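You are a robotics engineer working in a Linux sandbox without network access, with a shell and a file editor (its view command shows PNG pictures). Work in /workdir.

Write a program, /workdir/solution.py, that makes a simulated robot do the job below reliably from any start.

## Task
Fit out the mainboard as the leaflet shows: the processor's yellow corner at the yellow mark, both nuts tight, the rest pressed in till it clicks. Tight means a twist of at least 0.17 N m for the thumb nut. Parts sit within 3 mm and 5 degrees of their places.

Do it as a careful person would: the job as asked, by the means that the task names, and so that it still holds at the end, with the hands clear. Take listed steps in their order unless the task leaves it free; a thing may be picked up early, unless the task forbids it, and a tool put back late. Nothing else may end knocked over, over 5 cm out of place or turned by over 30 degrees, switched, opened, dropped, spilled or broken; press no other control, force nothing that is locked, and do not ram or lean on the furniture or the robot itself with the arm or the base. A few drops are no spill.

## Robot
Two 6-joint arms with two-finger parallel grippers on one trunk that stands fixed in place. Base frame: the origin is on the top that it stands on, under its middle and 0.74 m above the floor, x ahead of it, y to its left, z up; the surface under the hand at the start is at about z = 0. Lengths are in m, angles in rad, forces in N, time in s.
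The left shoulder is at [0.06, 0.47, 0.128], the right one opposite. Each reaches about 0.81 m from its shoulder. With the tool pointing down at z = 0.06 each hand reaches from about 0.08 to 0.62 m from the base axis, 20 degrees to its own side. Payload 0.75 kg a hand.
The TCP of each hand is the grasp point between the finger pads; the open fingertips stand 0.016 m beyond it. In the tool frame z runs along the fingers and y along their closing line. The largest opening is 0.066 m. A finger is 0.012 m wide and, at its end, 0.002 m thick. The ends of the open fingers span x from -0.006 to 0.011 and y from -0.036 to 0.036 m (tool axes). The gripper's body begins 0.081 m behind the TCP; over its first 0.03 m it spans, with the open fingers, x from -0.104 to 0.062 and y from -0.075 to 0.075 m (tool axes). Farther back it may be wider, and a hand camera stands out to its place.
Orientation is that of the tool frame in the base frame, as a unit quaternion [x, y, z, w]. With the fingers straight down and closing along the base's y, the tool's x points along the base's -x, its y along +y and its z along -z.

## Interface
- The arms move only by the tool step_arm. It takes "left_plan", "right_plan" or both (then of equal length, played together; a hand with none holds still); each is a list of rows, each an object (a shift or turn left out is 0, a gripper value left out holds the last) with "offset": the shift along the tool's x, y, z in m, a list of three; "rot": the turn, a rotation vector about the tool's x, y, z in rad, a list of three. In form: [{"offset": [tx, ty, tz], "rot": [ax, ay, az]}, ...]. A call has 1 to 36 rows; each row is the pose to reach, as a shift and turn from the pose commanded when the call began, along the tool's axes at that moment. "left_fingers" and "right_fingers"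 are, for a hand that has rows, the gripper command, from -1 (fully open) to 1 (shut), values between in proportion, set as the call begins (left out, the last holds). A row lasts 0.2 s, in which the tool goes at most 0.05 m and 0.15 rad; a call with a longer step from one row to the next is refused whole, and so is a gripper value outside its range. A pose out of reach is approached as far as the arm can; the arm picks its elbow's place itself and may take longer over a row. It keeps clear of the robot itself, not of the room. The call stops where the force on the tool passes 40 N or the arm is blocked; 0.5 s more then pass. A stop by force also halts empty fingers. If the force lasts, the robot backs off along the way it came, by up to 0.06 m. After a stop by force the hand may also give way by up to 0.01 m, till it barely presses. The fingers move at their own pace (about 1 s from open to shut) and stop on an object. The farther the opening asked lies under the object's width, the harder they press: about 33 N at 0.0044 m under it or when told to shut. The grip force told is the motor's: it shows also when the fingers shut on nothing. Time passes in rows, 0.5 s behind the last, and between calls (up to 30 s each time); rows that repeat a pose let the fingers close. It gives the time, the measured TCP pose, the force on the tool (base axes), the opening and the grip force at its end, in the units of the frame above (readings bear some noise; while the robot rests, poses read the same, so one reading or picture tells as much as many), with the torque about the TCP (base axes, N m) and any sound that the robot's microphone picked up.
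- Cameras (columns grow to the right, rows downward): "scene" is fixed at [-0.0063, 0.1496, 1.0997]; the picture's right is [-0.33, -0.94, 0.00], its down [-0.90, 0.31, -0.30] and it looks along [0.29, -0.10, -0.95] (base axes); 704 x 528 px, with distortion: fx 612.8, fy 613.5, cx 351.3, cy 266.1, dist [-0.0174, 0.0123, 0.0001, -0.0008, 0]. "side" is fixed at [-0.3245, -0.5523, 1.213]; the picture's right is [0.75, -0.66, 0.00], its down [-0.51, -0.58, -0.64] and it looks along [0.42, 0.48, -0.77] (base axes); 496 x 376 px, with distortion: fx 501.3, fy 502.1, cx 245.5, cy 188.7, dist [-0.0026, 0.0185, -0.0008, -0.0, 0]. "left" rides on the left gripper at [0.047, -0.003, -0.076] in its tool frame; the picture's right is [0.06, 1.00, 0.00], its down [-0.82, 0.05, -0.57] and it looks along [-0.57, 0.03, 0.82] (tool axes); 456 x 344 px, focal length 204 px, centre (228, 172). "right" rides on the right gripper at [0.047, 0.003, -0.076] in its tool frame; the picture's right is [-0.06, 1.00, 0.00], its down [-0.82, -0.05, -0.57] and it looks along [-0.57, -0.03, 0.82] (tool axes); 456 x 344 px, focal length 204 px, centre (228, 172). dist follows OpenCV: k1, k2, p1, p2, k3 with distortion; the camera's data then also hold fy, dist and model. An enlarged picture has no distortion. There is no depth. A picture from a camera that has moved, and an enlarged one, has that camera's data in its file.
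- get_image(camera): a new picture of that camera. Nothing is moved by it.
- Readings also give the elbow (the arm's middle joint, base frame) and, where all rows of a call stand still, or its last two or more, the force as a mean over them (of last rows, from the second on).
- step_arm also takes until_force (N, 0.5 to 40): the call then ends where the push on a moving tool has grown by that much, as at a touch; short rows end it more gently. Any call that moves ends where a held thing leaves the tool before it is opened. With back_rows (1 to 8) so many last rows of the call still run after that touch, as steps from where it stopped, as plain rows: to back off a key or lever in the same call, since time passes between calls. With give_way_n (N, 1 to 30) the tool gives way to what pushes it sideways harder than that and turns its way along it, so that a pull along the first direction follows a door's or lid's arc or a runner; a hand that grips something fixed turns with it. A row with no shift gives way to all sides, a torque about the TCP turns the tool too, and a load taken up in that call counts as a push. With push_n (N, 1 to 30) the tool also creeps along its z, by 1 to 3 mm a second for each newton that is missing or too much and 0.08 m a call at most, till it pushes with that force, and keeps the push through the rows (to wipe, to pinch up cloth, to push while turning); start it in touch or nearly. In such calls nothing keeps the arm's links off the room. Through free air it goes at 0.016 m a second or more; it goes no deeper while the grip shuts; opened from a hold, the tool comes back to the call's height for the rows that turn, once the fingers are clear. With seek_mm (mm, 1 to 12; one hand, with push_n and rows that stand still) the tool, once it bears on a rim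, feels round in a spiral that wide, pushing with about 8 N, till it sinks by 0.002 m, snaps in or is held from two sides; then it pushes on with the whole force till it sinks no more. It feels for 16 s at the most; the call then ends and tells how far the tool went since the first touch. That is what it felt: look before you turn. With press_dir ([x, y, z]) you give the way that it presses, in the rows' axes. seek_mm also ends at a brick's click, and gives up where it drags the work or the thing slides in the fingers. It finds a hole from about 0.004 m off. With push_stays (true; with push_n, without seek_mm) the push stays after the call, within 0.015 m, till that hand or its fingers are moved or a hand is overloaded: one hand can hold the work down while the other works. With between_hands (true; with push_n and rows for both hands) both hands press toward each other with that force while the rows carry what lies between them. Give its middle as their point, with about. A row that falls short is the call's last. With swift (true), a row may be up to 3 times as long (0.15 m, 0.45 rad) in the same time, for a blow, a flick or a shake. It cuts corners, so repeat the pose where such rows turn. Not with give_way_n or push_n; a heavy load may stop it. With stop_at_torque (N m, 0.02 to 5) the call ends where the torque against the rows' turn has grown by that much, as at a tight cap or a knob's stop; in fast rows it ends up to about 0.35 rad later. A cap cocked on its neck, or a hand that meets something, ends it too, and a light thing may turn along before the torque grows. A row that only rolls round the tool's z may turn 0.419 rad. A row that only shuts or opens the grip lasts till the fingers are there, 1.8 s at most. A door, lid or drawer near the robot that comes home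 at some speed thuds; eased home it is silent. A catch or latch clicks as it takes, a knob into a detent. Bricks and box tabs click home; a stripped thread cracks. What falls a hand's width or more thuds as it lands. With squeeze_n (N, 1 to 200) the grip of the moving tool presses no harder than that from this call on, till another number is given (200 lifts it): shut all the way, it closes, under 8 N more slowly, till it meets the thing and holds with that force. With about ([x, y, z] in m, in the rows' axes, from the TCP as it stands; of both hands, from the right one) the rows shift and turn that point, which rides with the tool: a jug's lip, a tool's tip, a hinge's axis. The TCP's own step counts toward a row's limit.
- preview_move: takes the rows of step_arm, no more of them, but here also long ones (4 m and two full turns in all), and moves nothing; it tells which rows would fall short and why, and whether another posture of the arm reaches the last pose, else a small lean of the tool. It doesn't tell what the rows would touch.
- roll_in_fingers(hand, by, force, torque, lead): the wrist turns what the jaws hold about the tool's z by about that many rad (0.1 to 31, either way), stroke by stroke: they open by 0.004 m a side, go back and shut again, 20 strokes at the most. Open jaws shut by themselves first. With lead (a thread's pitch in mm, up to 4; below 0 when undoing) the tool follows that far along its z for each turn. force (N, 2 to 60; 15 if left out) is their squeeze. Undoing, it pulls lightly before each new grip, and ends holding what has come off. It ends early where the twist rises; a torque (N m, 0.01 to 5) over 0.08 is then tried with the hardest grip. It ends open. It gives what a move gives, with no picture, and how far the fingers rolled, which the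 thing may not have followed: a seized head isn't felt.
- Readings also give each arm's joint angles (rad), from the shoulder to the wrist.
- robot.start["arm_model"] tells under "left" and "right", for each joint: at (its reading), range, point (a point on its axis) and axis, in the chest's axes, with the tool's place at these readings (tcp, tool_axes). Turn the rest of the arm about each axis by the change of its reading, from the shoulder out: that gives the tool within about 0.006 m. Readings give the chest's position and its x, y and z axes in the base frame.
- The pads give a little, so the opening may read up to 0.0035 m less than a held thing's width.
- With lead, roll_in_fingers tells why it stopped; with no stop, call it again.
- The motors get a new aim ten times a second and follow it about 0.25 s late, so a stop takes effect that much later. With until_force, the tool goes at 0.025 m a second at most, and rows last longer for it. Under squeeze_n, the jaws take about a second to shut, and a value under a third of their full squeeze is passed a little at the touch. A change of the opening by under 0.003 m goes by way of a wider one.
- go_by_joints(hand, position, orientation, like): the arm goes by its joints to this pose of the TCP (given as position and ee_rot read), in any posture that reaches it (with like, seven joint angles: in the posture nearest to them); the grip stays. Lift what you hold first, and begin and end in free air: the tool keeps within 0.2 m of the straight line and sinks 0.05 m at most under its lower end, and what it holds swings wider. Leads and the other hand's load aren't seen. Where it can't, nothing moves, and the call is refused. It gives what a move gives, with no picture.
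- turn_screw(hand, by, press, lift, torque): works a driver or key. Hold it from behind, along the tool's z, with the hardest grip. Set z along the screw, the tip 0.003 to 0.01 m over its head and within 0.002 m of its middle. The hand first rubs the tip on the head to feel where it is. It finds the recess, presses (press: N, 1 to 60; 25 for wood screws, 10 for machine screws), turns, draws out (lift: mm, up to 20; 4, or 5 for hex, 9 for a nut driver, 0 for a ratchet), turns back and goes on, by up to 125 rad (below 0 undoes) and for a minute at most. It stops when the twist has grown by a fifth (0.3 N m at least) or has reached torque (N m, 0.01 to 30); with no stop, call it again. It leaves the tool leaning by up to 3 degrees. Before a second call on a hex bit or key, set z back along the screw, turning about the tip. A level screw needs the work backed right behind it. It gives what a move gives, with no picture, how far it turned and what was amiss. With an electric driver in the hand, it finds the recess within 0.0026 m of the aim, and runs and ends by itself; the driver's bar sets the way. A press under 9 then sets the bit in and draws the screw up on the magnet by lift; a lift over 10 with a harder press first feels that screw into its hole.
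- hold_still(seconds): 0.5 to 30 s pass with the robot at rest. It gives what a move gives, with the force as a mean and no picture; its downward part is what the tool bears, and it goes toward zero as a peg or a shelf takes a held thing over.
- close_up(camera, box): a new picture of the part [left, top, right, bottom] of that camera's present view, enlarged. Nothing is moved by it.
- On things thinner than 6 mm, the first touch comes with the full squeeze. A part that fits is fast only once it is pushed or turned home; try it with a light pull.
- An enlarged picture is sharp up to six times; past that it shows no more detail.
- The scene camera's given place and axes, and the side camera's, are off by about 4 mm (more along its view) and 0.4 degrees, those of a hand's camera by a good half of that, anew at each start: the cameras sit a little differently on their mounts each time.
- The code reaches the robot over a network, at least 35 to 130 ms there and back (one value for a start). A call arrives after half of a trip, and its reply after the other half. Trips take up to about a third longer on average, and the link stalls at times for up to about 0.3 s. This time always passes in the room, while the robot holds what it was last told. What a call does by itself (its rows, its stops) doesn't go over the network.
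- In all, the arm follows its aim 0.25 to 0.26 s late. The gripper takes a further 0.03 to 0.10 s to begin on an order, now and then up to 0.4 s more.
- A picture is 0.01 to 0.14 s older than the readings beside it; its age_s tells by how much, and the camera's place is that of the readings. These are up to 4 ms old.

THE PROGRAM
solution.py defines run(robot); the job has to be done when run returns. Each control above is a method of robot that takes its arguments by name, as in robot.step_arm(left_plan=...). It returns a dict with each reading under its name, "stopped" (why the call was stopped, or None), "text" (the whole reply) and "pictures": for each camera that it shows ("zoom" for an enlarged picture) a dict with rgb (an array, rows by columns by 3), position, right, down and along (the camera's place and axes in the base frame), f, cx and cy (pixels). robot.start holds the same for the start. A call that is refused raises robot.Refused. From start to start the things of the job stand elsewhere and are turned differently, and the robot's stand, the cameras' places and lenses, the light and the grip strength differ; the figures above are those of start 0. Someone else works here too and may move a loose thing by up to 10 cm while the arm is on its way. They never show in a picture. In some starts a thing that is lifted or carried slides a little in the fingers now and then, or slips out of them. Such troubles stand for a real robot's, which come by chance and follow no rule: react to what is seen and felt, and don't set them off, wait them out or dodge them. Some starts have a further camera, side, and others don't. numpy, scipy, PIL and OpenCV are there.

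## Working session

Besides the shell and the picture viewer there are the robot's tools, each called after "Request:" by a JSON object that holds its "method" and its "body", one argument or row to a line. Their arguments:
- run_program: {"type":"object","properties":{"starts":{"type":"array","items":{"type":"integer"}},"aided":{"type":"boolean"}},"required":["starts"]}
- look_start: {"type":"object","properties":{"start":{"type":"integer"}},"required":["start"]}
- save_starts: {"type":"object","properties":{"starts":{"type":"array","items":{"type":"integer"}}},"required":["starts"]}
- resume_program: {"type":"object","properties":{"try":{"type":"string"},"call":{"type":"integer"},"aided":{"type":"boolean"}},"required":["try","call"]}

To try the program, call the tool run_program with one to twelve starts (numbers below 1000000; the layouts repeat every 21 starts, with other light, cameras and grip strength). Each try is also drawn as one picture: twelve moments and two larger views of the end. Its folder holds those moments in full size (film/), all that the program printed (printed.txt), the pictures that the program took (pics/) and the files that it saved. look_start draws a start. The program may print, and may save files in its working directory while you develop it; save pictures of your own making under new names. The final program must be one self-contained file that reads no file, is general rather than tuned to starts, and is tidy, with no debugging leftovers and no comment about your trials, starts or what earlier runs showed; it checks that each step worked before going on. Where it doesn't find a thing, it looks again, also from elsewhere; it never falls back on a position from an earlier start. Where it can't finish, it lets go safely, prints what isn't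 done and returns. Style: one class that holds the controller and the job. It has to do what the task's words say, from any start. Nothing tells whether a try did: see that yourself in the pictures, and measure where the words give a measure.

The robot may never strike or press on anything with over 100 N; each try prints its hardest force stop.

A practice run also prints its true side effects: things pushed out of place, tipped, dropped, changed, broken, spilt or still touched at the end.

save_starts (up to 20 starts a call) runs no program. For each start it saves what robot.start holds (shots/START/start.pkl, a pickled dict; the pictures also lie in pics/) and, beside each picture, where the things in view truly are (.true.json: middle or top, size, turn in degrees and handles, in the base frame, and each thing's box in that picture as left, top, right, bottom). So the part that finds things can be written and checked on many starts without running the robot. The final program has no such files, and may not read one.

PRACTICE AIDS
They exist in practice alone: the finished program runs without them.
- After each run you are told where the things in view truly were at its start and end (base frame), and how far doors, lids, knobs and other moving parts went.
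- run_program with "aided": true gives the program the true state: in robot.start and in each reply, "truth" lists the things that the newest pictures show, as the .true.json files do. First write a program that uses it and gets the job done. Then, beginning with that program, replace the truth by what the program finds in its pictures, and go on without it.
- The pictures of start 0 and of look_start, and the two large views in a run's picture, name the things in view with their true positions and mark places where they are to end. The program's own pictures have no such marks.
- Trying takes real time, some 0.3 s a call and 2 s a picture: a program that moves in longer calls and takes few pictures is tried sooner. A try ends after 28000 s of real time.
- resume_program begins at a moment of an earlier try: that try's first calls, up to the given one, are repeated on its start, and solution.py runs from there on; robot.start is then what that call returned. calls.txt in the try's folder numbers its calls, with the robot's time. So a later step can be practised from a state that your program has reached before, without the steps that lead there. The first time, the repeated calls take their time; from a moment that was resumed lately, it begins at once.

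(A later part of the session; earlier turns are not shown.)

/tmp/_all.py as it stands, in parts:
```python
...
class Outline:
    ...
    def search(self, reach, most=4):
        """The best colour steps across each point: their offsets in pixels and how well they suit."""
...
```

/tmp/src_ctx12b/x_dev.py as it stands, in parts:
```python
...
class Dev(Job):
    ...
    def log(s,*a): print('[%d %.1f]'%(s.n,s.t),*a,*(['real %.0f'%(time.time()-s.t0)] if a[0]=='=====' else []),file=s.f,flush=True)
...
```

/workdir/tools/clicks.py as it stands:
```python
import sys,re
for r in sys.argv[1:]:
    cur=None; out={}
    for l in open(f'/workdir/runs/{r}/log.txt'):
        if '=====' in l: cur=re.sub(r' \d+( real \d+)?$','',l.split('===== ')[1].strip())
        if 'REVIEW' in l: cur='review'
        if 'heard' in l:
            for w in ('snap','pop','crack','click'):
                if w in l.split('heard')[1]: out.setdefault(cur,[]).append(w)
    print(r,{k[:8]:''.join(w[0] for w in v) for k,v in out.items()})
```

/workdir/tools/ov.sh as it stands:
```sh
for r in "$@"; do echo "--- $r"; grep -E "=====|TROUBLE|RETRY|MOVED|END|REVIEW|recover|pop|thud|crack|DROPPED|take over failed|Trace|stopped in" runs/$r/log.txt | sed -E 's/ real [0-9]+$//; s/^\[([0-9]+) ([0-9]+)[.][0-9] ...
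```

Request:
{"method": "run_program", "body": {
  "starts": [54,55,56,59]
}}

```text
start 54: the program ran to its end; ended at 1539 s after 1006 calls; force stops 0; side effects: none; picture: runs/042_start54/film.png
truly, at the start (base frame, m): mainboard test rig middle [0.347, 0.144, 0.026], turned 2.0 degrees; processor middle [0.186, 0.354, 0.017], turned -63.0 degrees; processor cooler middle [0.298, 0.417, 0.021], turned -86.0 degrees; thumb nut middle [0.36, 0.319, 0.008], turned 170.0 degrees; thumb nut middle [0.458, 0.347, 0.008], turned 109.0 degrees; cooler fan middle [0.45, 0.473, 0.008], turned -121.0 degrees; memory module middle [0.378, -0.014, 0.028], turned -88.0 degrees; memory module middle [0.379, -0.053, 0.028], turned -88.0 degrees; network card middle [0.197, 0.183, 0.006], turned -90.0 degrees; sound card middle [0.249, -0.047, 0.038], turned -88.0 degrees; chip heat sink middle [0.269, 0.497, 0.008], turned 0.0 degrees; boot stick middle [0.38, -0.089, 0.029], turned -88.0 degrees; beeper middle [0.243, 0.33, 0.007], turned -40.0 degrees; arcade stick case middle [0.33, -0.44, 0.026], turned -90.0 degrees; leaflet middle [0.629, -0.44, 0.133], turned -90.0 degrees; shaft sleeve middle [0.395, -0.25, 0.016], turned -90.0 degrees
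truly, at the end (base frame, m): mainboard test rig middle [0.347, 0.144, 0.026], turned 2.0 degrees; processor middle [0.325, 0.165, 0.026], turned 2.0 degrees; processor cooler middle [0.324, 0.164, 0.05], turned -177.0 degrees; thumb nut middle [0.326, 0.122, 0.042], turned 79.0 degrees; thumb nut middle [0.323, 0.208, 0.042], turned 12.0 degrees; cooler fan middle [0.324, 0.164, 0.073], turned -87.0 degrees; memory module middle [0.391, 0.163, 0.039], turned 2.0 degrees; memory module middle [0.421, 0.165, 0.039], turned 2.0 degrees; network card middle [0.312, 0.095, 0.049], turned 2.0 degrees; sound card middle [0.313, 0.067, 0.049], turned 2.0 degrees; chip heat sink middle [0.386, 0.076, 0.029], turned 2.0 degrees; boot stick middle [0.422, 0.079, 0.045], turned 2.0 degrees; beeper middle [0.369, 0.115, 0.029], turned -67.0 degrees; address label middle [0.203, 0.645, 0.075], turned -90.0 degrees; label feeder middle [0.246, 0.645, 0.038], turned -90.0 degrees; switch box middle [0.045, 0.63, 0.009], turned -90.0 degrees
truly, parts that move: blue mailer right inner wall turns from 90 (shut) to 0 (open) degrees: -0 at the start, -0 to -0 on the way, -0 at the end
The mainboard is fitted out.

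start 55: the program ran to its end; ended at 1213 s after 759 calls; force stops 0; side effects: none; picture: runs/042_start55/film.png
truly, at the start (base frame, m): mainboard test rig middle [0.342, 0.175, 0.026], turned -85.0 degrees; processor middle [0.251, 0.341, 0.017], turned -123.0 degrees; processor cooler middle [0.35, 0.357, 0.021], turned -77.0 degrees; thumb nut middle [0.444, 0.417, 0.008], turned -178.0 degrees; thumb nut middle [0.534, 0.416, 0.008], turned -9.0 degrees; cooler fan middle [0.152, 0.199, 0.008], turned 137.0 degrees; memory module middle [0.367, 0.004, 0.028], turned -87.0 degrees; memory module middle [0.369, -0.036, 0.028], turned -87.0 degrees; network card middle [0.156, -0.059, 0.006], turned -55.0 degrees; sound card middle [0.239, -0.14, 0.006], turned 13.0 degrees; chip heat sink middle [0.424, 0.499, 0.008], turned 74.0 degrees; boot stick middle [0.371, -0.071, 0.029], turned -87.0 degrees; beeper middle [0.498, 0.351, 0.007], turned -154.0 degrees; card holder middle [0.339, -0.027, 0.008], turned -87.0 degrees; ball top middle [0.33, -0.175, 0.016], turned -90.0 degrees; small orange button middle [0.395, -0.185, 0.015], turned -90.0 degrees
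truly, at the end (base frame, m): mainboard test rig middle [0.342, 0.174, 0.026], turned -85.0 degrees; processor middle [0.362, 0.198, 0.026], turned -85.0 degrees; processor cooler middle [0.361, 0.198, 0.05], turned -84.0 degrees; thumb nut middle [0.405, 0.202, 0.042], turned 153.0 degrees; thumb nut middle [0.319, 0.195, 0.042], turned -46.0 degrees; cooler fan middle [0.361, 0.198, 0.073], turned 97.0 degrees; memory module middle [0.366, 0.101, 0.039], turned -85.0 degrees; memory module middle [0.364, 0.131, 0.039], turned -85.0 degrees; network card middle [0.291, 0.206, 0.049], turned -85.0 degrees; sound card middle [0.263, 0.204, 0.049], turned -85.0 degrees; chip heat sink middle [0.276, 0.132, 0.029], turned -85.0 degrees; boot stick middle [0.28, 0.097, 0.046], turned -85.0 degrees; beeper middle [0.314, 0.151, 0.029], turned 149.0 degrees; address label middle [0.203, 0.645, 0.075], turned -90.0 degrees; label feeder middle [0.246, 0.645, 0.038], turned -90.0 degrees; switch box middle [0.045, 0.63, 0.009], turned -90.0 degrees
The mainboard is fitted out.

start 56: the program ran to its end; ended at 1244 s after 781 calls; force stops 0; side effects: none; picture: runs/042_start56/film.png
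truly, at the start (base frame, m): mainboard test rig middle [0.235, 0.156, 0.026], turned -90.0 degrees; processor middle [0.25, 0.316, 0.017], turned -84.0 degrees; processor cooler middle [0.34, 0.369, 0.021], turned 19.0 degrees; thumb nut middle [0.488, 0.279, 0.008], turned -14.0 degrees; thumb nut middle [0.476, 0.428, 0.008], turned -76.0 degrees; cooler fan middle [0.382, 0.476, 0.008], turned -23.0 degrees; memory module middle [0.431, 0.001, 0.028], turned -94.0 degrees; memory module middle [0.429, -0.039, 0.028], turned -94.0 degrees; network card middle [0.479, 0.171, 0.006], turned 108.0 degrees; sound card middle [0.16, -0.082, 0.006], turned 65.0 degrees; chip heat sink middle [0.37, 0.179, 0.008], turned -3.0 degrees; boot stick middle [0.427, -0.075, 0.029], turned -94.0 degrees; beeper middle [0.25, 0.398, 0.007], turned 163.0 degrees; arcade stick case middle [0.33, -0.44, 0.026], turned -90.0 degrees; leaflet middle [0.629, -0.44, 0.133], turned -90.0 degrees; shaft sleeve middle [0.395, -0.25, 0.016], turned -90.0 degrees
truly, at the end (base frame, m): mainboard test rig middle [0.235, 0.156, 0.026], turned -90.0 degrees; processor middle [0.257, 0.178, 0.026], turned -90.0 degrees; processor cooler middle [0.256, 0.177, 0.05], turned -90.0 degrees; thumb nut middle [0.3, 0.178, 0.042], turned 2.0 degrees; thumb nut middle [0.214, 0.178, 0.042], turned -94.0 degrees; cooler fan middle [0.256, 0.177, 0.073], turned -89.0 degrees; memory module middle [0.254, 0.081, 0.039], turned -90.0 degrees; memory module middle [0.254, 0.111, 0.039], turned -90.0 degrees; network card middle [0.187, 0.192, 0.049], turned -90.0 degrees; sound card middle [0.159, 0.193, 0.049], turned -90.0 degrees; chip heat sink middle [0.166, 0.119, 0.029], turned -90.0 degrees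; boot stick middle [0.167, 0.082, 0.045], turned 90.0 degrees; beeper middle [0.205, 0.135, 0.029], turned 133.0 degrees; address label middle [0.203, 0.645, 0.075], turned -90.0 degrees; label feeder middle [0.246, 0.645, 0.038], turned -90.0 degrees; switch box middle [0.045, 0.63, 0.009], turned -90.0 degrees
The mainboard is fitted out.

start 59: the program ran to its end; ended at 1253 s after 768 calls; force stops 0; side effects: none; picture: runs/042_start59/film.png
truly, at the start (base frame, m): mainboard test rig middle [0.25, 0.235, 0.026], turned -172.0 degrees; processor middle [0.268, 0.427, 0.017], turned -82.0 degrees; processor cooler middle [0.447, 0.264, 0.021], turned -30.0 degrees; thumb nut middle [0.486, 0.389, 0.008], turned -80.0 degrees; thumb nut middle [0.379, 0.537, 0.008], turned 63.0 degrees; cooler fan middle [0.253, 0.502, 0.008], turned -72.0 degrees; memory module middle [0.407, 0.012, 0.028], turned -93.0 degrees; memory module middle [0.405, -0.028, 0.028], turned -93.0 degrees; network card middle [0.168, 0.008, 0.006], turned 47.0 degrees; sound card middle [0.276, -0.009, 0.038], turned -93.0 degrees; chip heat sink middle [0.42, 0.483, 0.008], turned 93.0 degrees; boot stick middle [0.403, -0.064, 0.029], turned -93.0 degrees; beeper middle [0.489, 0.433, 0.007], turned 125.0 degrees; arcade stick case middle [0.33, -0.39, 0.026], turned -90.0 degrees; leaflet middle [0.629, -0.39, 0.133], turned -90.0 degrees; processor rest middle [0.268, 0.427, 0.007], turned -82.0 degrees
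truly, at the end (base frame, m): mainboard test rig middle [0.25, 0.235, 0.026], turned -172.0 degrees; processor middle [0.274, 0.216, 0.026], turned -171.0 degrees; processor cooler middle [0.274, 0.217, 0.05], turned 9.0 degrees; thumb nut middle [0.28, 0.173, 0.042], turned 162.0 degrees; thumb nut middle [0.269, 0.258, 0.042], turned -44.0 degrees; cooler fan middle [0.274, 0.217, 0.073], turned -171.0 degrees; memory module middle [0.208, 0.211, 0.039], turned -172.0 degrees; memory module middle [0.178, 0.206, 0.039], turned -172.0 degrees; network card middle [0.279, 0.287, 0.049], turned -172.0 degrees; sound card middle [0.275, 0.315, 0.049], turned -172.0 degrees; chip heat sink middle [0.204, 0.298, 0.029], turned -172.0 degrees; boot stick middle [0.169, 0.292, 0.045], turned -173.0 degrees; beeper middle [0.225, 0.261, 0.029], turned 71.0 degrees; address label middle [0.203, 0.695, 0.075], turned -90.0 degrees; label feeder middle [0.246, 0.695, 0.038], turned -90.0 degrees; switch box middle [0.045, 0.68, 0.009], turned -90.0 degrees
The mainboard is fitted out.
```

```bash
cd /workdir && bash tools/ov.sh 042_start54 042_start55 042_start56 042_start59 | cut -c1-1500 | head -20; python3 tools/clicks.py 042_start54 042_start55 042_start56 042_start59 | head; python3 /tmp/cards.py card memory | grep ^042 | cut -c1-240
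```

```text
--- 042_start54
[47 105] processor 0; [96 188] cooler 0; [134 234] first nut 0; [254 413] second nut 0; [390 618] beeper 0; [420 659] fan 0; [427 671] T: it is not where it was seen; [427 671] fan 1; [472 737] first RAM 0; [521 806] second RAM 0; [595 934] sound card 0; [648 1010] network card 0; [691 1094] RETRY [0.75 0. ]; [711 1116] RETRY [0.75 0. ]; [728 1135] RETRY [ 0.5 -0.5]; [743 1149] RETRY [ 0.25 -0.5 ]; [762 1170] RETRY [-0.5 -0.75]; [774 1180] RETRY [-0.75 -0.75]; [790 1195] RETRY [-0.75 0.75]; [810 1217] RETRY [1.5 0.25]; [811 1218] T: it does not go in; [817 1232] network card 1; [900 1392] heat sink 0; [933 1438] boot stick 0; [989 1520] REVIEW; [1006 1538] END real 1890 cpu 179; 

--- 042_start55
[33 82] processor 0; [81 160] cooler 0; [121 211] first nut 0; [149 247] RETRY [0. 0.]; [258 411] second nut 0; [386 607] beeper 0; [414 651] fan 0; [448 694] first RAM 0; [495 758] second RAM 0; [581 909] sound card 0; [628 1006] network card 0; [677 1098] heat sink 0; [708 1147] boot stick 0; [742 1196] REVIEW; [759 1212] END real 1396 cpu 91; 

--- 042_start56
[32 75] processor 0; [81 156] cooler 0; [122 210] first nut 0; [267 413] second nut 0; [374 580] beeper 0; [403 617] fan 0; [436 659] first RAM 0; [483 726] second RAM 0; [543 833] sound card 0; [610 953] network card 0; [698 1122] heat sink 0; [728 1165] boot stick 0; [767 1230] REVIEW; [781 1243] END real 1449 cpu 101; 

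--- 042_start59
[29 69] processor 0; [77 158] cooler 0; [97 185] T: it is not seen between the fingers; [103 197] cooler 1; [137 244] first nut 0; [258 435] second nut 0; [378 621] beeper 0; [413 670] fan 0; [446 719] first RAM 0; [499 799] second RAM 0; [563 920] sound card 0; [611 991] network card 0; [676 1108] heat sink 0; [720 1185] boot stick 0; [754 1242] REVIEW; [768 1253] END real 1439 cpu 105; 

042_start54 {'beeper': 's', 'fan': 's', 'first me': 's', 'second m': 's', 'sound ca': 's', 'network ': 's', 'heat sin': 's', 'boot sti': 's'}
042_start55 {'beeper': 's', 'fan': 's', 'first me': 's', 'second m': 's', 'sound ca': 's', 'network ': 's', 'heat sin': 's', 'boot sti': 's'}
042_start56 {'beeper': 's', 'fan': 's', 'first me': 's', 'second m': 's', 'sound ca': 's', 'network ': 's', 'heat sin': 's', 'boot sti': 's'}
042_start59 {'beeper': 's', 'fan': 's', 'first me': 's', 'second m': 's', 'sound ca': 's', 'network ': 's', 'heat sin': 's', 'boot sti': 's'}
042_start54 first memory module 0 | z0.0 d(-1.2 -0.8 -0.6; -0.3 -1.6) [-0.6 -0.6 3.7] S(-0.6 -0.7 3.0)
042_start54 second memory module 0 | z-0.3 d(-0.5 0.1 1.1; 0.5 -0.2) [0.3 -0.1 4.2] S(0.6 -0.2 3.9)
042_start54 sound card 0 | z0.0 d(-0.9 -0.8 0.6; -0.7 -0.7) [0.0 -0.3 3.3] S(0.1 -0.4 2.8)
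042_start54 network card 0 | z0.0 d(-0.4 -1.2 -5.3; 0.8 -0.7) [-0.1 0.2 9.0] R [-1.2 0.1 6.0] R [0.7 0.6 8.4] R R [0.7 -0.5 7.5] R R R [-0.7 0.2 8.3] R
042_start54 network card 1 | z0.0 d(-0.6 -0.6 1.2; 0.4 -0.8) [-0.0 -0.6 2.6] S(0.4 -0.1 2.0)
042_start55 first memory module 0 | z0.6 d(0.3 -0.4 0.5; 0.2 0.8) [-0.0 0.6 0.3] S(0.6 -0.6 2.6)
042_start55 second memory module 0 | z-0.3 d(-0.1 -0.3 1.1; -0.2 -0.2) [0.5 -0.4 3.8] S(0.9 -0.5 3.3)
042_start55 sound card 0 | z0.0 d(1.5 -0.5 -1.4; 0.2 0.5) [0.1 0.1 -0.3] S(0.6 0.1 -0.0)
042_start55 network card 0 | z0.0 d(0.2 0.1 -0.6; -0.2 -0.1) [0.4 0.6 0.0] S(-0.1 0.8 0.4)
042_start56 first memory module 0 | z0.6 d(0.2 -0.3 0.5; -0.2 -0.1) [0.5 -0.3 0.8] S(1.3 -0.4 3.0)
042_start56 second memory module 0 | z-0.2 d(0.4 0.3 -0.3; -0.4 -0.2) [0.2 0.7 3.3] S(1.1 0.2 3.0)
042_start56 sound card 0 | z0.0 d(2.1 -1.4 -2.2; 1.2 1.3) [-0.5 -0.6 2.2] S(-0.9 -0.1 2.3)
042_start56 network card 0 | z0.0 d(-0.7 0.3 -0.7; 0.1 -0.2) z0.0 d(0.4 0.5 -1.0; 0.1 -0.2) [0.1 0.0 3.6] S(0.8 0.6 3.1)
042_start59 first memory module 0 | z0.6 d(1.2 0.2 -4.9; -0.4 -0.3) [0.1 -0.5 1.1] S(0.9 0.3 2.5)
042_start59 second memory module 0 | z-0.2 d(-0.2 -0.4 0.4; -0.0 -0.7) [0.4 0.5 2.3] S(0.6 0.5 2.6)
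042_start59 sound card 0 | z0.0 d(1.0 -0.7 -0.8; 0.4 0.7) [-0.2 -0.2 3.2] S(0.6 0.4 2.2)
042_start59 network card 0 | z0.0 d(0.8 -0.7 -0.9; 0.2 0.8) [0.3 0.7 3.1] S(-0.3 0.3 2.8)
```

```bash
cd /workdir && awk '/^\[648 /,/^\[745 /' runs/042_start54/log.txt | grep -v "board score" | cut -c1-150 | head -75; echo; awk '/^\[420 /,/^\[445 /' runs/042_start54/log.txt | cut -c1-170 | head -22; echo; awk '/^\[77 /,/^\[112 /' runs/042_start59/log.txt | cut -c1-170 | head -32
```

```text
[648 1010.7] fit 110 seated sound card score 0.50 count 242
[648 1010.7] SEATED sound card 0.50 [-0.32  0.27  0.    0.13 -0.16  0.03]
[648 1010.7] ===== network card 0 real 1228
[650 1015.1] fit 111 inspect network card score 0.85 count 206
[650 1015.1]   merits [0.81 0.74 0.54 0.48 0.26 0.22 0.13 0.08] [ 0.77 -0.12 -2.05 -2.28 -2.24 -0.12]
[652 1023.4] TAKE right network card tip [32.  -1.6 25. ] z [-0.5  -0.87  0.  ] cost 11.2 open 62 clear 6.0 low -1.2
[655 1032.2] fit 112 network card score 0.62 count 381
[657 1033.7] fit 113 network card score 0.68 count 383
[660 1037.0] at grasp [-1.   -0.12 -1.36 -0.07 -0.08  0.02] [1.4 1.4 5.7]
[661 1039.1] gripped 0.049 26.1 width 0.05
[664 1046.5] fit 114 held network card score 0.80 count 241
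[664 1046.5]   firm 0.80 loose 0.80 wild 0.81 [-0.48 -1.59  0.19  0.14 -0.32  0.08]
[664 1046.5] TAKE left network card tip [ 0.  0. 27.] z [ 0.  0. -1.] cost 1.1 open 24 clear 8.0 low 131.4
[666 1052.9] fit 115 network card score 0.87 count 237
[668 1054.6] fit 116 network card score 0.85 count 246
[669 1056.5] at grasp [-0.14 -0.11 -0.09  0.1  -0.13 -0.1 ] [-2.55  5.19 -0.55]
[670 1057.9] gripped 0.0081 25.4 width 0.008
[678 1077.3] fit 117 held network card score 0.57 count 272
[678 1077.3]   firm 0.57 loose 0.57 wild 0.59 [-0.42 -1.22 -5.31  0.79 -0.71 -0.23]
[682 1080.6] fit 119 held network card score 0.46 count 261
[682 1080.6]   firm 0.46 loose 0.47 wild 0.51 [ 0.12  0.28 -0.34 -0.3  -0.05  0.13]
[687 1086.5] touch [ 0.21 -0.38  9.82 -0.2  -0.1  -0.42] [-1.   2.2 13.5]
[688 1088.7]   bear 5.0 [ 0.3  -0.44  9.88  0.03  0.03 -0.21] [-1.8  4.9  8.8]
[689 1090.8]   bear 11.0 [ 0.35 -0.09  9.68 -0.09 -0.2  -0.19] [ 1.1 -2.2 13.9]
[690 1093.0]   bear 17.0 [-0.12  0.24  8.97  0.03  0.13 -0.31] [-4.   6.3 19.2]
[691 1094.2] RETRY [0.75 0.  ]
[695 1096.5] fit 121 held network card score 0.52 count 256
[695 1096.5]   firm 0.51 loose 0.52 wild 0.52 [-1.12  0.3   1.47 -0.22 -0.5   0.34]
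[701 1101.6] fit 123 held network card score 0.57 count 257
[701 1101.6]   firm 0.57 loose 0.57 wild 0.57 [ 0.06 -0.13  0.1   0.12 -0.05 -0.07]
[707 1108.6] touch [ 0.59 -0.75  8.92 -0.38 -0.27  0.06] [0.1 0.6 7.6]
[708 1110.7]   bear 5.0 [ 0.83 -0.19  6.32  0.2   0.18 -0.06] [-2.2  4.2  4. ]
[709 1113.1]   bear 11.0 [-1.52 -0.06  6.1  -0.14  0.3   0.08] [-0.3  0.2  9.4]
[710 1115.2]   bear 17.0 [-1.25  0.15  6.05 -0.02 -0.03  0.2 ] [ 1.4  0.  19.8]
[711 1116.4] RETRY [0.75 0.  ]
[715 1118.8] fit 125 held network card score 0.55 count 233
[715 1118.8]   firm 0.51 loose 0.55 wild 0.55 [ 0.48  0.3  -1.42 -0.45 -0.21  0.27]
[721 1123.8] fit 127 held network card score 0.53 count 232
[721 1123.8]   firm 0.53 loose 0.52 wild 0.53 [ 0.04  0.12 -0.2  -0.15  0.03 -0.1 ]
[724 1128.1] touch [ 0.89 -0.06  9.44 -0.14 -0.19 -0.05] [-0.1  0.4  7.2]
[725 1130.2]   bear 5.0 [ 1.77  0.07  9.25  0.43  0.15 -0.08] [-2.2  4.3  6.1]
[726 1132.4]   bear 11.0 [ 0.74  0.46  8.49  0.09  0.15 -0.05] [-2.3  2.1  3.5]
[727 1134.6]   bear 17.0 [ 0.66  0.59  8.41 -0.02  0.15  0.07] [ 2.3 -2.4 15.2]
[728 1135.7] RETRY [ 0.5 -0.5]
[732 1138.1] fit 129 held network card score 0.57 count 231
[732 1138.1]   firm 0.56 loose 0.57 wild 0.53 [-0.52  0.12  0.73 -0.04 -0.02  0.04]
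[738 1143.3] fit 131 held network card score 0.56 count 236
[738 1143.3]   firm 0.56 loose 0.56 wild 0.55 [ 0.12  0.13 -0.25 -0.15  0.   -0.03]
[743 1149.2] touch [ 1.23 -0.93 10.56 -0.43 -0.3   0.  ] [1.7 2.  8.1]
[743 1149.2] RETRY [ 0.25 -0.5 ]
[747 1152.0] fit 133 held network card score 0.61 count 231
[747 1152.0]   firm 0.61 loose 0.61 wild 0.61 [ 0.11 -0.    0.15  0.01  0.01  0.22]
[753 1156.9] fit 135 held network card score 0.57 count 234
[753 1156.9]   firm 0.57 loose 0.56 wild 0.56 [ 0.13  0.12 -0.33 -0.14  0.01 -0.11]
[758 1162.7] touch [ 0.32 -0.    7.43  0.13 -0.14 -0.01] [-0.5  0.8  7.8]
[759 1164.8]   bear 5.0 [ 0.6  -0.58  7.4  -0.1   0.08  0.  ] [ 0.5 -0.4  9.5]
[760 1167.0]   bear 11.0 [ 0.76 -0.46  7.39 -0.1  -0.03  0.23] [-1.3  3.1 13.2]
[761 1169.1]   bear 17.0 [ 0.68 -0.51  7.47  0.01  0.08  0.11] [-3.9  6.4 19. ]
[762 1170.3] RETRY [-0.5  -0.75]
[766 1172.7] fit 137 held network card score 0.59 count 232
[766 1172.7]   firm 0.60 loose 0.59 wild 0.62 [-0.43 -0.22  0.23  0.26 -0.47 -0.09]
[771 1176.6] fit 139 held network card score 0.54 count 232
[771 1176.6]   firm 0.54 loose 0.55 wild 0.54 [ 0.07  0.01 -0.3  -0.04  0.02 -0.06]
[774 1180.3] touch [ 1.22 -0.63  9.75 -0.25 -0.29 -0.13] [1.8 0.7 7.9]
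[774 1180.3] RETRY [-0.75 -0.75]
[778 1182.9] fit 141 held network card score 0.61 count 229
[778 1182.9]   firm 0.61 loose 0.63 wild 0.60 [ 0.15 -0.09 -0.14  0.12 -0.01  0.29]
[784 1188.2] fit 143 held network card score 0.51 count 230
[784 1188.2]   firm 0.51 loose 0.52 wild 0.50 [ 0.1   0.05 -0.21 -0.09  0.01 -0.18]
[790 1195.1] touch [ 1.43 -0.51  9.83 -0.42 -0.3  -0.13] [-1.3  2.9 13.5]
[790 1195.1] RETRY [-0.75  0.75]
[794 1197.7] fit 145 held network card score 0.57 count 230
[794 1197.7]   firm 0.57 loose 0.56 wild 0.58 [ 0.1  -0.1  -0.22  0.15 -0.01  0.09]
[800 1202.6] fit 147 held network card score 0.56 count 232
[800 1202.6]   firm 0.56 loose 0.57 wild 0.56 [ 0.05 -0.02 -0.22 -0.01  0.01 -0.14]

[420 659.3] fit 55 board score 0.87 count 1534
[420 659.3] fit 56 seated beeper score 0.77 count 152
[420 659.3] SEATED beeper 0.77 [ 0.15 -0.1  -1.19  0.53  0.92 -0.14]
[420 659.3] ===== fan 0 real 797
[423 663.5] fit 57 board score 0.77 count 1478
[423 663.5] fit 58 seated cooler score 0.88 count 204
[423 663.5] SEATED cooler 0.88 [ 0.25 -1.11 -0.18 -0.24 -0.57  1.5 ]
[425 667.8] fit 59 inspect fan score 0.55 count 204
[425 667.8]   merits [0.51 0.4 ] [ 0.05 -1.66 -0.01 -0.   -0.   -0.03]
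[425 667.8] TAKE left fan tip [0. 0. 4.] z [ 0.  0. -1.] cost 0.3 open 66 clear 8.0 low 3.9
[427 671.9] fit 60 fan score 0.00 count 567
[427 671.9] TROUBLE it is not where it was seen
[427 671.9] ===== fan 1 real 809
[430 676.4] fit 61 board score 0.76 count 1438
[430 676.4] fit 62 seated cooler score 0.84 count 146
[430 676.4] SEATED cooler 0.84 [-0.4  -1.03  0.99 -0.4   0.2   1.42]
[442 682.4] spot 39 0.58 0.55 [347.5  153.04] 1.6930607138575633
[442 682.4] spot 6 0.58 0.30 [361.84 -34.58] -88.43743294948239
[442 682.4] suspects 0.48 [366. 492.   7.] 0.34 [367. 491.   8.] 0.13 [431.  15.  40.] 0.12 [393.  14.  41.] 0.12 [368.  14.  41.]
[444 698.5] fit 63 inspect fan score 0.67 count 227
[444 698.5]   merits [0.61 0.56] [ 0.58 -1.53  0.07  0.   -0.   -0.02]
[444 698.5] TAKE left fan tip [0. 0. 4.] z [ 0.  0. -1.] cost 1.0 open 66 clear 8.0 low 4.0

[77 158.6] fit 19 board score 0.79 count 1253
[77 158.6] fit 20 seated processor score 0.70 count 385
[77 158.6] SEATED processor 0.70 [-0.19 -0.02 -0.21  0.4  -0.8   0.37]
[77 158.6] ===== cooler 0 real 224
[79 162.8] fit 21 inspect cooler score 0.81 count 91
[79 162.8]   merits [0.65 0.7 ] [-3.41 -0.52 -5.9   2.2  -1.27 -0.82]
[79 162.8] TAKE left cooler tip [ 0.  0. 22.] z [ 0.  0. -1.] cost 0.2 open 66 clear 7.0 low 14.5
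[81 167.8] fit 22 cooler score 0.48 count 225
[83 169.6] fit 23 cooler score 0.47 count 199
[86 173.1] at grasp [ 0.54 -0.57  0.83 -0.24 -0.05  0.2 ] [-2.7  1.1 -1.6]
[87 175.3] gripped 0.0518 26.6 width 0.052000000000000005
[91 180.5] fit 24 held cooler score 0.27 count 175
[91 180.5]   firm 0.27 loose 0.25 wild 0.29 [ 0.17 -0.48 -0.13 -0.65  0.05  0.11]
[91 180.5] fit 25 board score 0.88 count 718
[97 185.3] fit 26 held cooler score 0.24 count 174
[97 185.3]   firm 0.24 loose 0.24 wild 0.25 [-0.33  0.25 -0.08 -0.44 -0.04 -0.55]
[97 185.3] TROUBLE it is not seen between the fingers
[103 197.7] ===== cooler 1 real 257
[105 201.5] fit 27 above cooler score 0.50 count 0
[105 201.5]    above 0.42 0.50 0.46 0.43 0.25 0.20 0.19 0.28 0.17 mid [426.83 204.74  20.38] tilt 0
[107 207.3] fit 28 aside cooler score 0.49 count 0
[107 207.3]    aside 0.49 mid [428.15 205.54  18.65] tilt 1
[107 207.3] TAKE left cooler tip [ 0.  0. 22.] z [ 0.  0. -1.] cost 0.2 open 66 clear 7.0 low 18.8
[109 213.2] fit 29 cooler score 0.57 count 224
[111 215.2] fit 30 cooler score 0.56 count 203
[114 218.9] at grasp [ 0.13  0.21  0.31  0.19 -0.01  0.01] [ 1.1 -1.   0.6]
[115 221.1] gripped 0.0516 26.1 width 0.052000000000000005
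[119 226.3] fit 31 held cooler score 0.31 count 176
[119 226.3]   firm 0.31 loose 0.29 wild 0.32 [ 0.24 -0.12 -0.08  0.03  0.01  0.2 ]
[119 226.3] fit 32 board score 0.87 count 739
[123 229.1] fit 33 held cooler score 0.30 count 175
[123 229.1]   firm 0.30 loose 0.28 wild 0.29 [ 0.07 -0.07 -0.13 -0.08 -0.02 -0.21]
```

```bash
cd /workdir && C=3 W=520 python3 tools/nv.py 042_start54 117 119 131 042_start59 24 26 31
```

```text
(no output)
```

View /tmp/a.png

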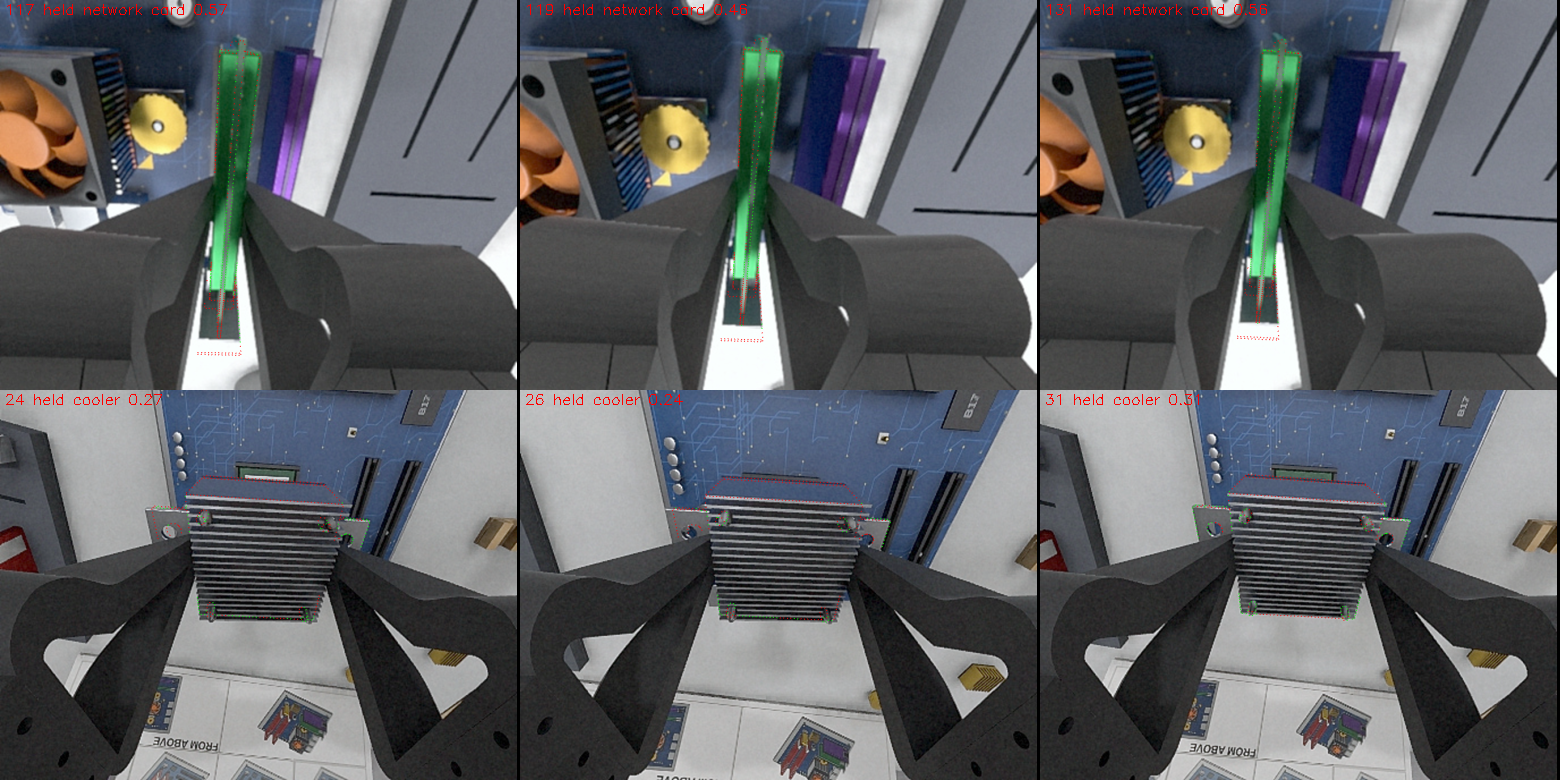

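```bash
cd /workdir && cat > /tmp/u6.py <<'E'
import re,glob,collections,numpy as np
D=collections.defaultdict(list)
for f in sorted(glob.glob('runs/038_*/log.txt')+glob.glob('runs/04[1-9]_*/log.txt')):
    if '038_start9' in f: continue
    for l in open(f):
        m=re.search(r'fit (\d+) (.*) score ([\d.]+)',l)
        if m: D[re.sub('first |second ','',m[2])].append((float(m[3]),f.split('/')[1][2:].replace('_start',':')+'#'+m[1]))
for k,v in sorted(D.items(),key=lambda kv:np.percentile([a for a,_ in kv[1]],10)):
    if k.startswith(('above','aside')): continue
    v.sort(); print('%-24s n%3d med %.2f '%(k,len(v),np.median([a for a,_ in v])),' '.join('%.2f(%s)'%x for x in v[:4]))
E
python3 /tmp/u6.py | head -24
```

```text
inspect heat sink        n 16 med 0.66  0.00(2:59#129) 0.00(2:59#130) 0.31(1:43#122) 0.58(1:47#158)
seated nut               n 56 med 0.53  0.00(1:53#152) 0.00(2:54#189) 0.00(2:55#145) 0.00(8:0#172)
inspect cooler           n 13 med 0.63  0.08(1:45#21) 0.14(1:45#22) 0.50(8:0#21) 0.59(2:55#21)
held cooler              n 24 med 0.42  0.24(2:59#26) 0.25(1:53#24) 0.27(1:53#26) 0.27(2:59#24)
inspect nut              n 25 med 0.82  0.00(8:0#32) 0.00(8:0#33) 0.30(2:55#30) 0.31(1:47#30)
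seated network card      n 35 med 0.48  0.30(2:54#194) 0.32(1:53#121) 0.34(1:47#233) 0.34(1:53#157)
inspect memory module    n 44 med 0.47  0.30(2:54#84) 0.32(1:45#71) 0.33(2:59#87) 0.34(1:43#68)
seated sound card        n 34 med 0.58  0.29(1:45#171) 0.33(2:59#158) 0.34(1:53#103) 0.37(1:43#118)
inspect processor        n 12 med 0.77  0.37(8:0#12) 0.39(2:54#12) 0.40(2:56#12) 0.50(8:8#12)
held processor           n 22 med 0.46  0.39(2:54#17) 0.39(2:59#17) 0.40(1:43#17) 0.40(1:53#17)
cooler                   n 24 med 0.51  0.35(1:53#22) 0.38(1:53#23) 0.41(8:10#26) 0.44(8:10#25)
seated memory module     n 69 med 0.54  0.33(2:54#192) 0.36(2:56#91) 0.36(8:8#157) 0.40(1:53#156)
seated heat sink         n 25 med 0.55  0.31(2:59#140) 0.43(8:0#180) 0.44(1:45#172) 0.44(8:0#161)
held fan                 n 22 med 0.49  0.40(8:10#67) 0.43(8:0#66) 0.44(1:47#62) 0.45(2:55#66)
held heat sink           n 36 med 0.51  0.23(1:53#127) 0.28(1:53#125) 0.39(8:10#130) 0.45(8:0#133)
memory module            n 52 med 0.58  0.40(2:54#73) 0.41(2:54#74) 0.44(8:8#82) 0.45(8:10#73)
seated fan               n 24 med 0.53  0.47(1:47#198) 0.47(2:55#71) 0.49(2:54#191) 0.50(1:45#70)
held nut                 n 46 med 0.66  0.42(2:59#49) 0.42(8:10#45) 0.44(1:43#44) 0.47(8:8#42)
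fan                      n 23 med 0.53  0.00(2:54#60) 0.49(2:55#64) 0.50(1:43#60) 0.50(2:55#65)
held boot stick          n 22 med 0.59  0.33(8:0#165) 0.49(2:56#141) 0.50(2:55#140) 0.50(8:10#139)
seated cooler            n 23 med 0.69  0.46(1:45#32) 0.47(1:53#29) 0.51(2:56#29) 0.52(2:54#29)
boot stick               n 22 med 0.71  0.41(8:10#136) 0.52(1:43#133) 0.52(2:56#139) 0.57(1:45#155)
board                    n714 med 0.70  0.31(2:54#93) 0.34(2:54#122) 0.34(2:54#136) 0.35(1:53#147)
held network card        n 54 med 0.70  0.45(1:53#113) 0.46(2:54#119) 0.49(1:53#115) 0.51(2:54#143)
```

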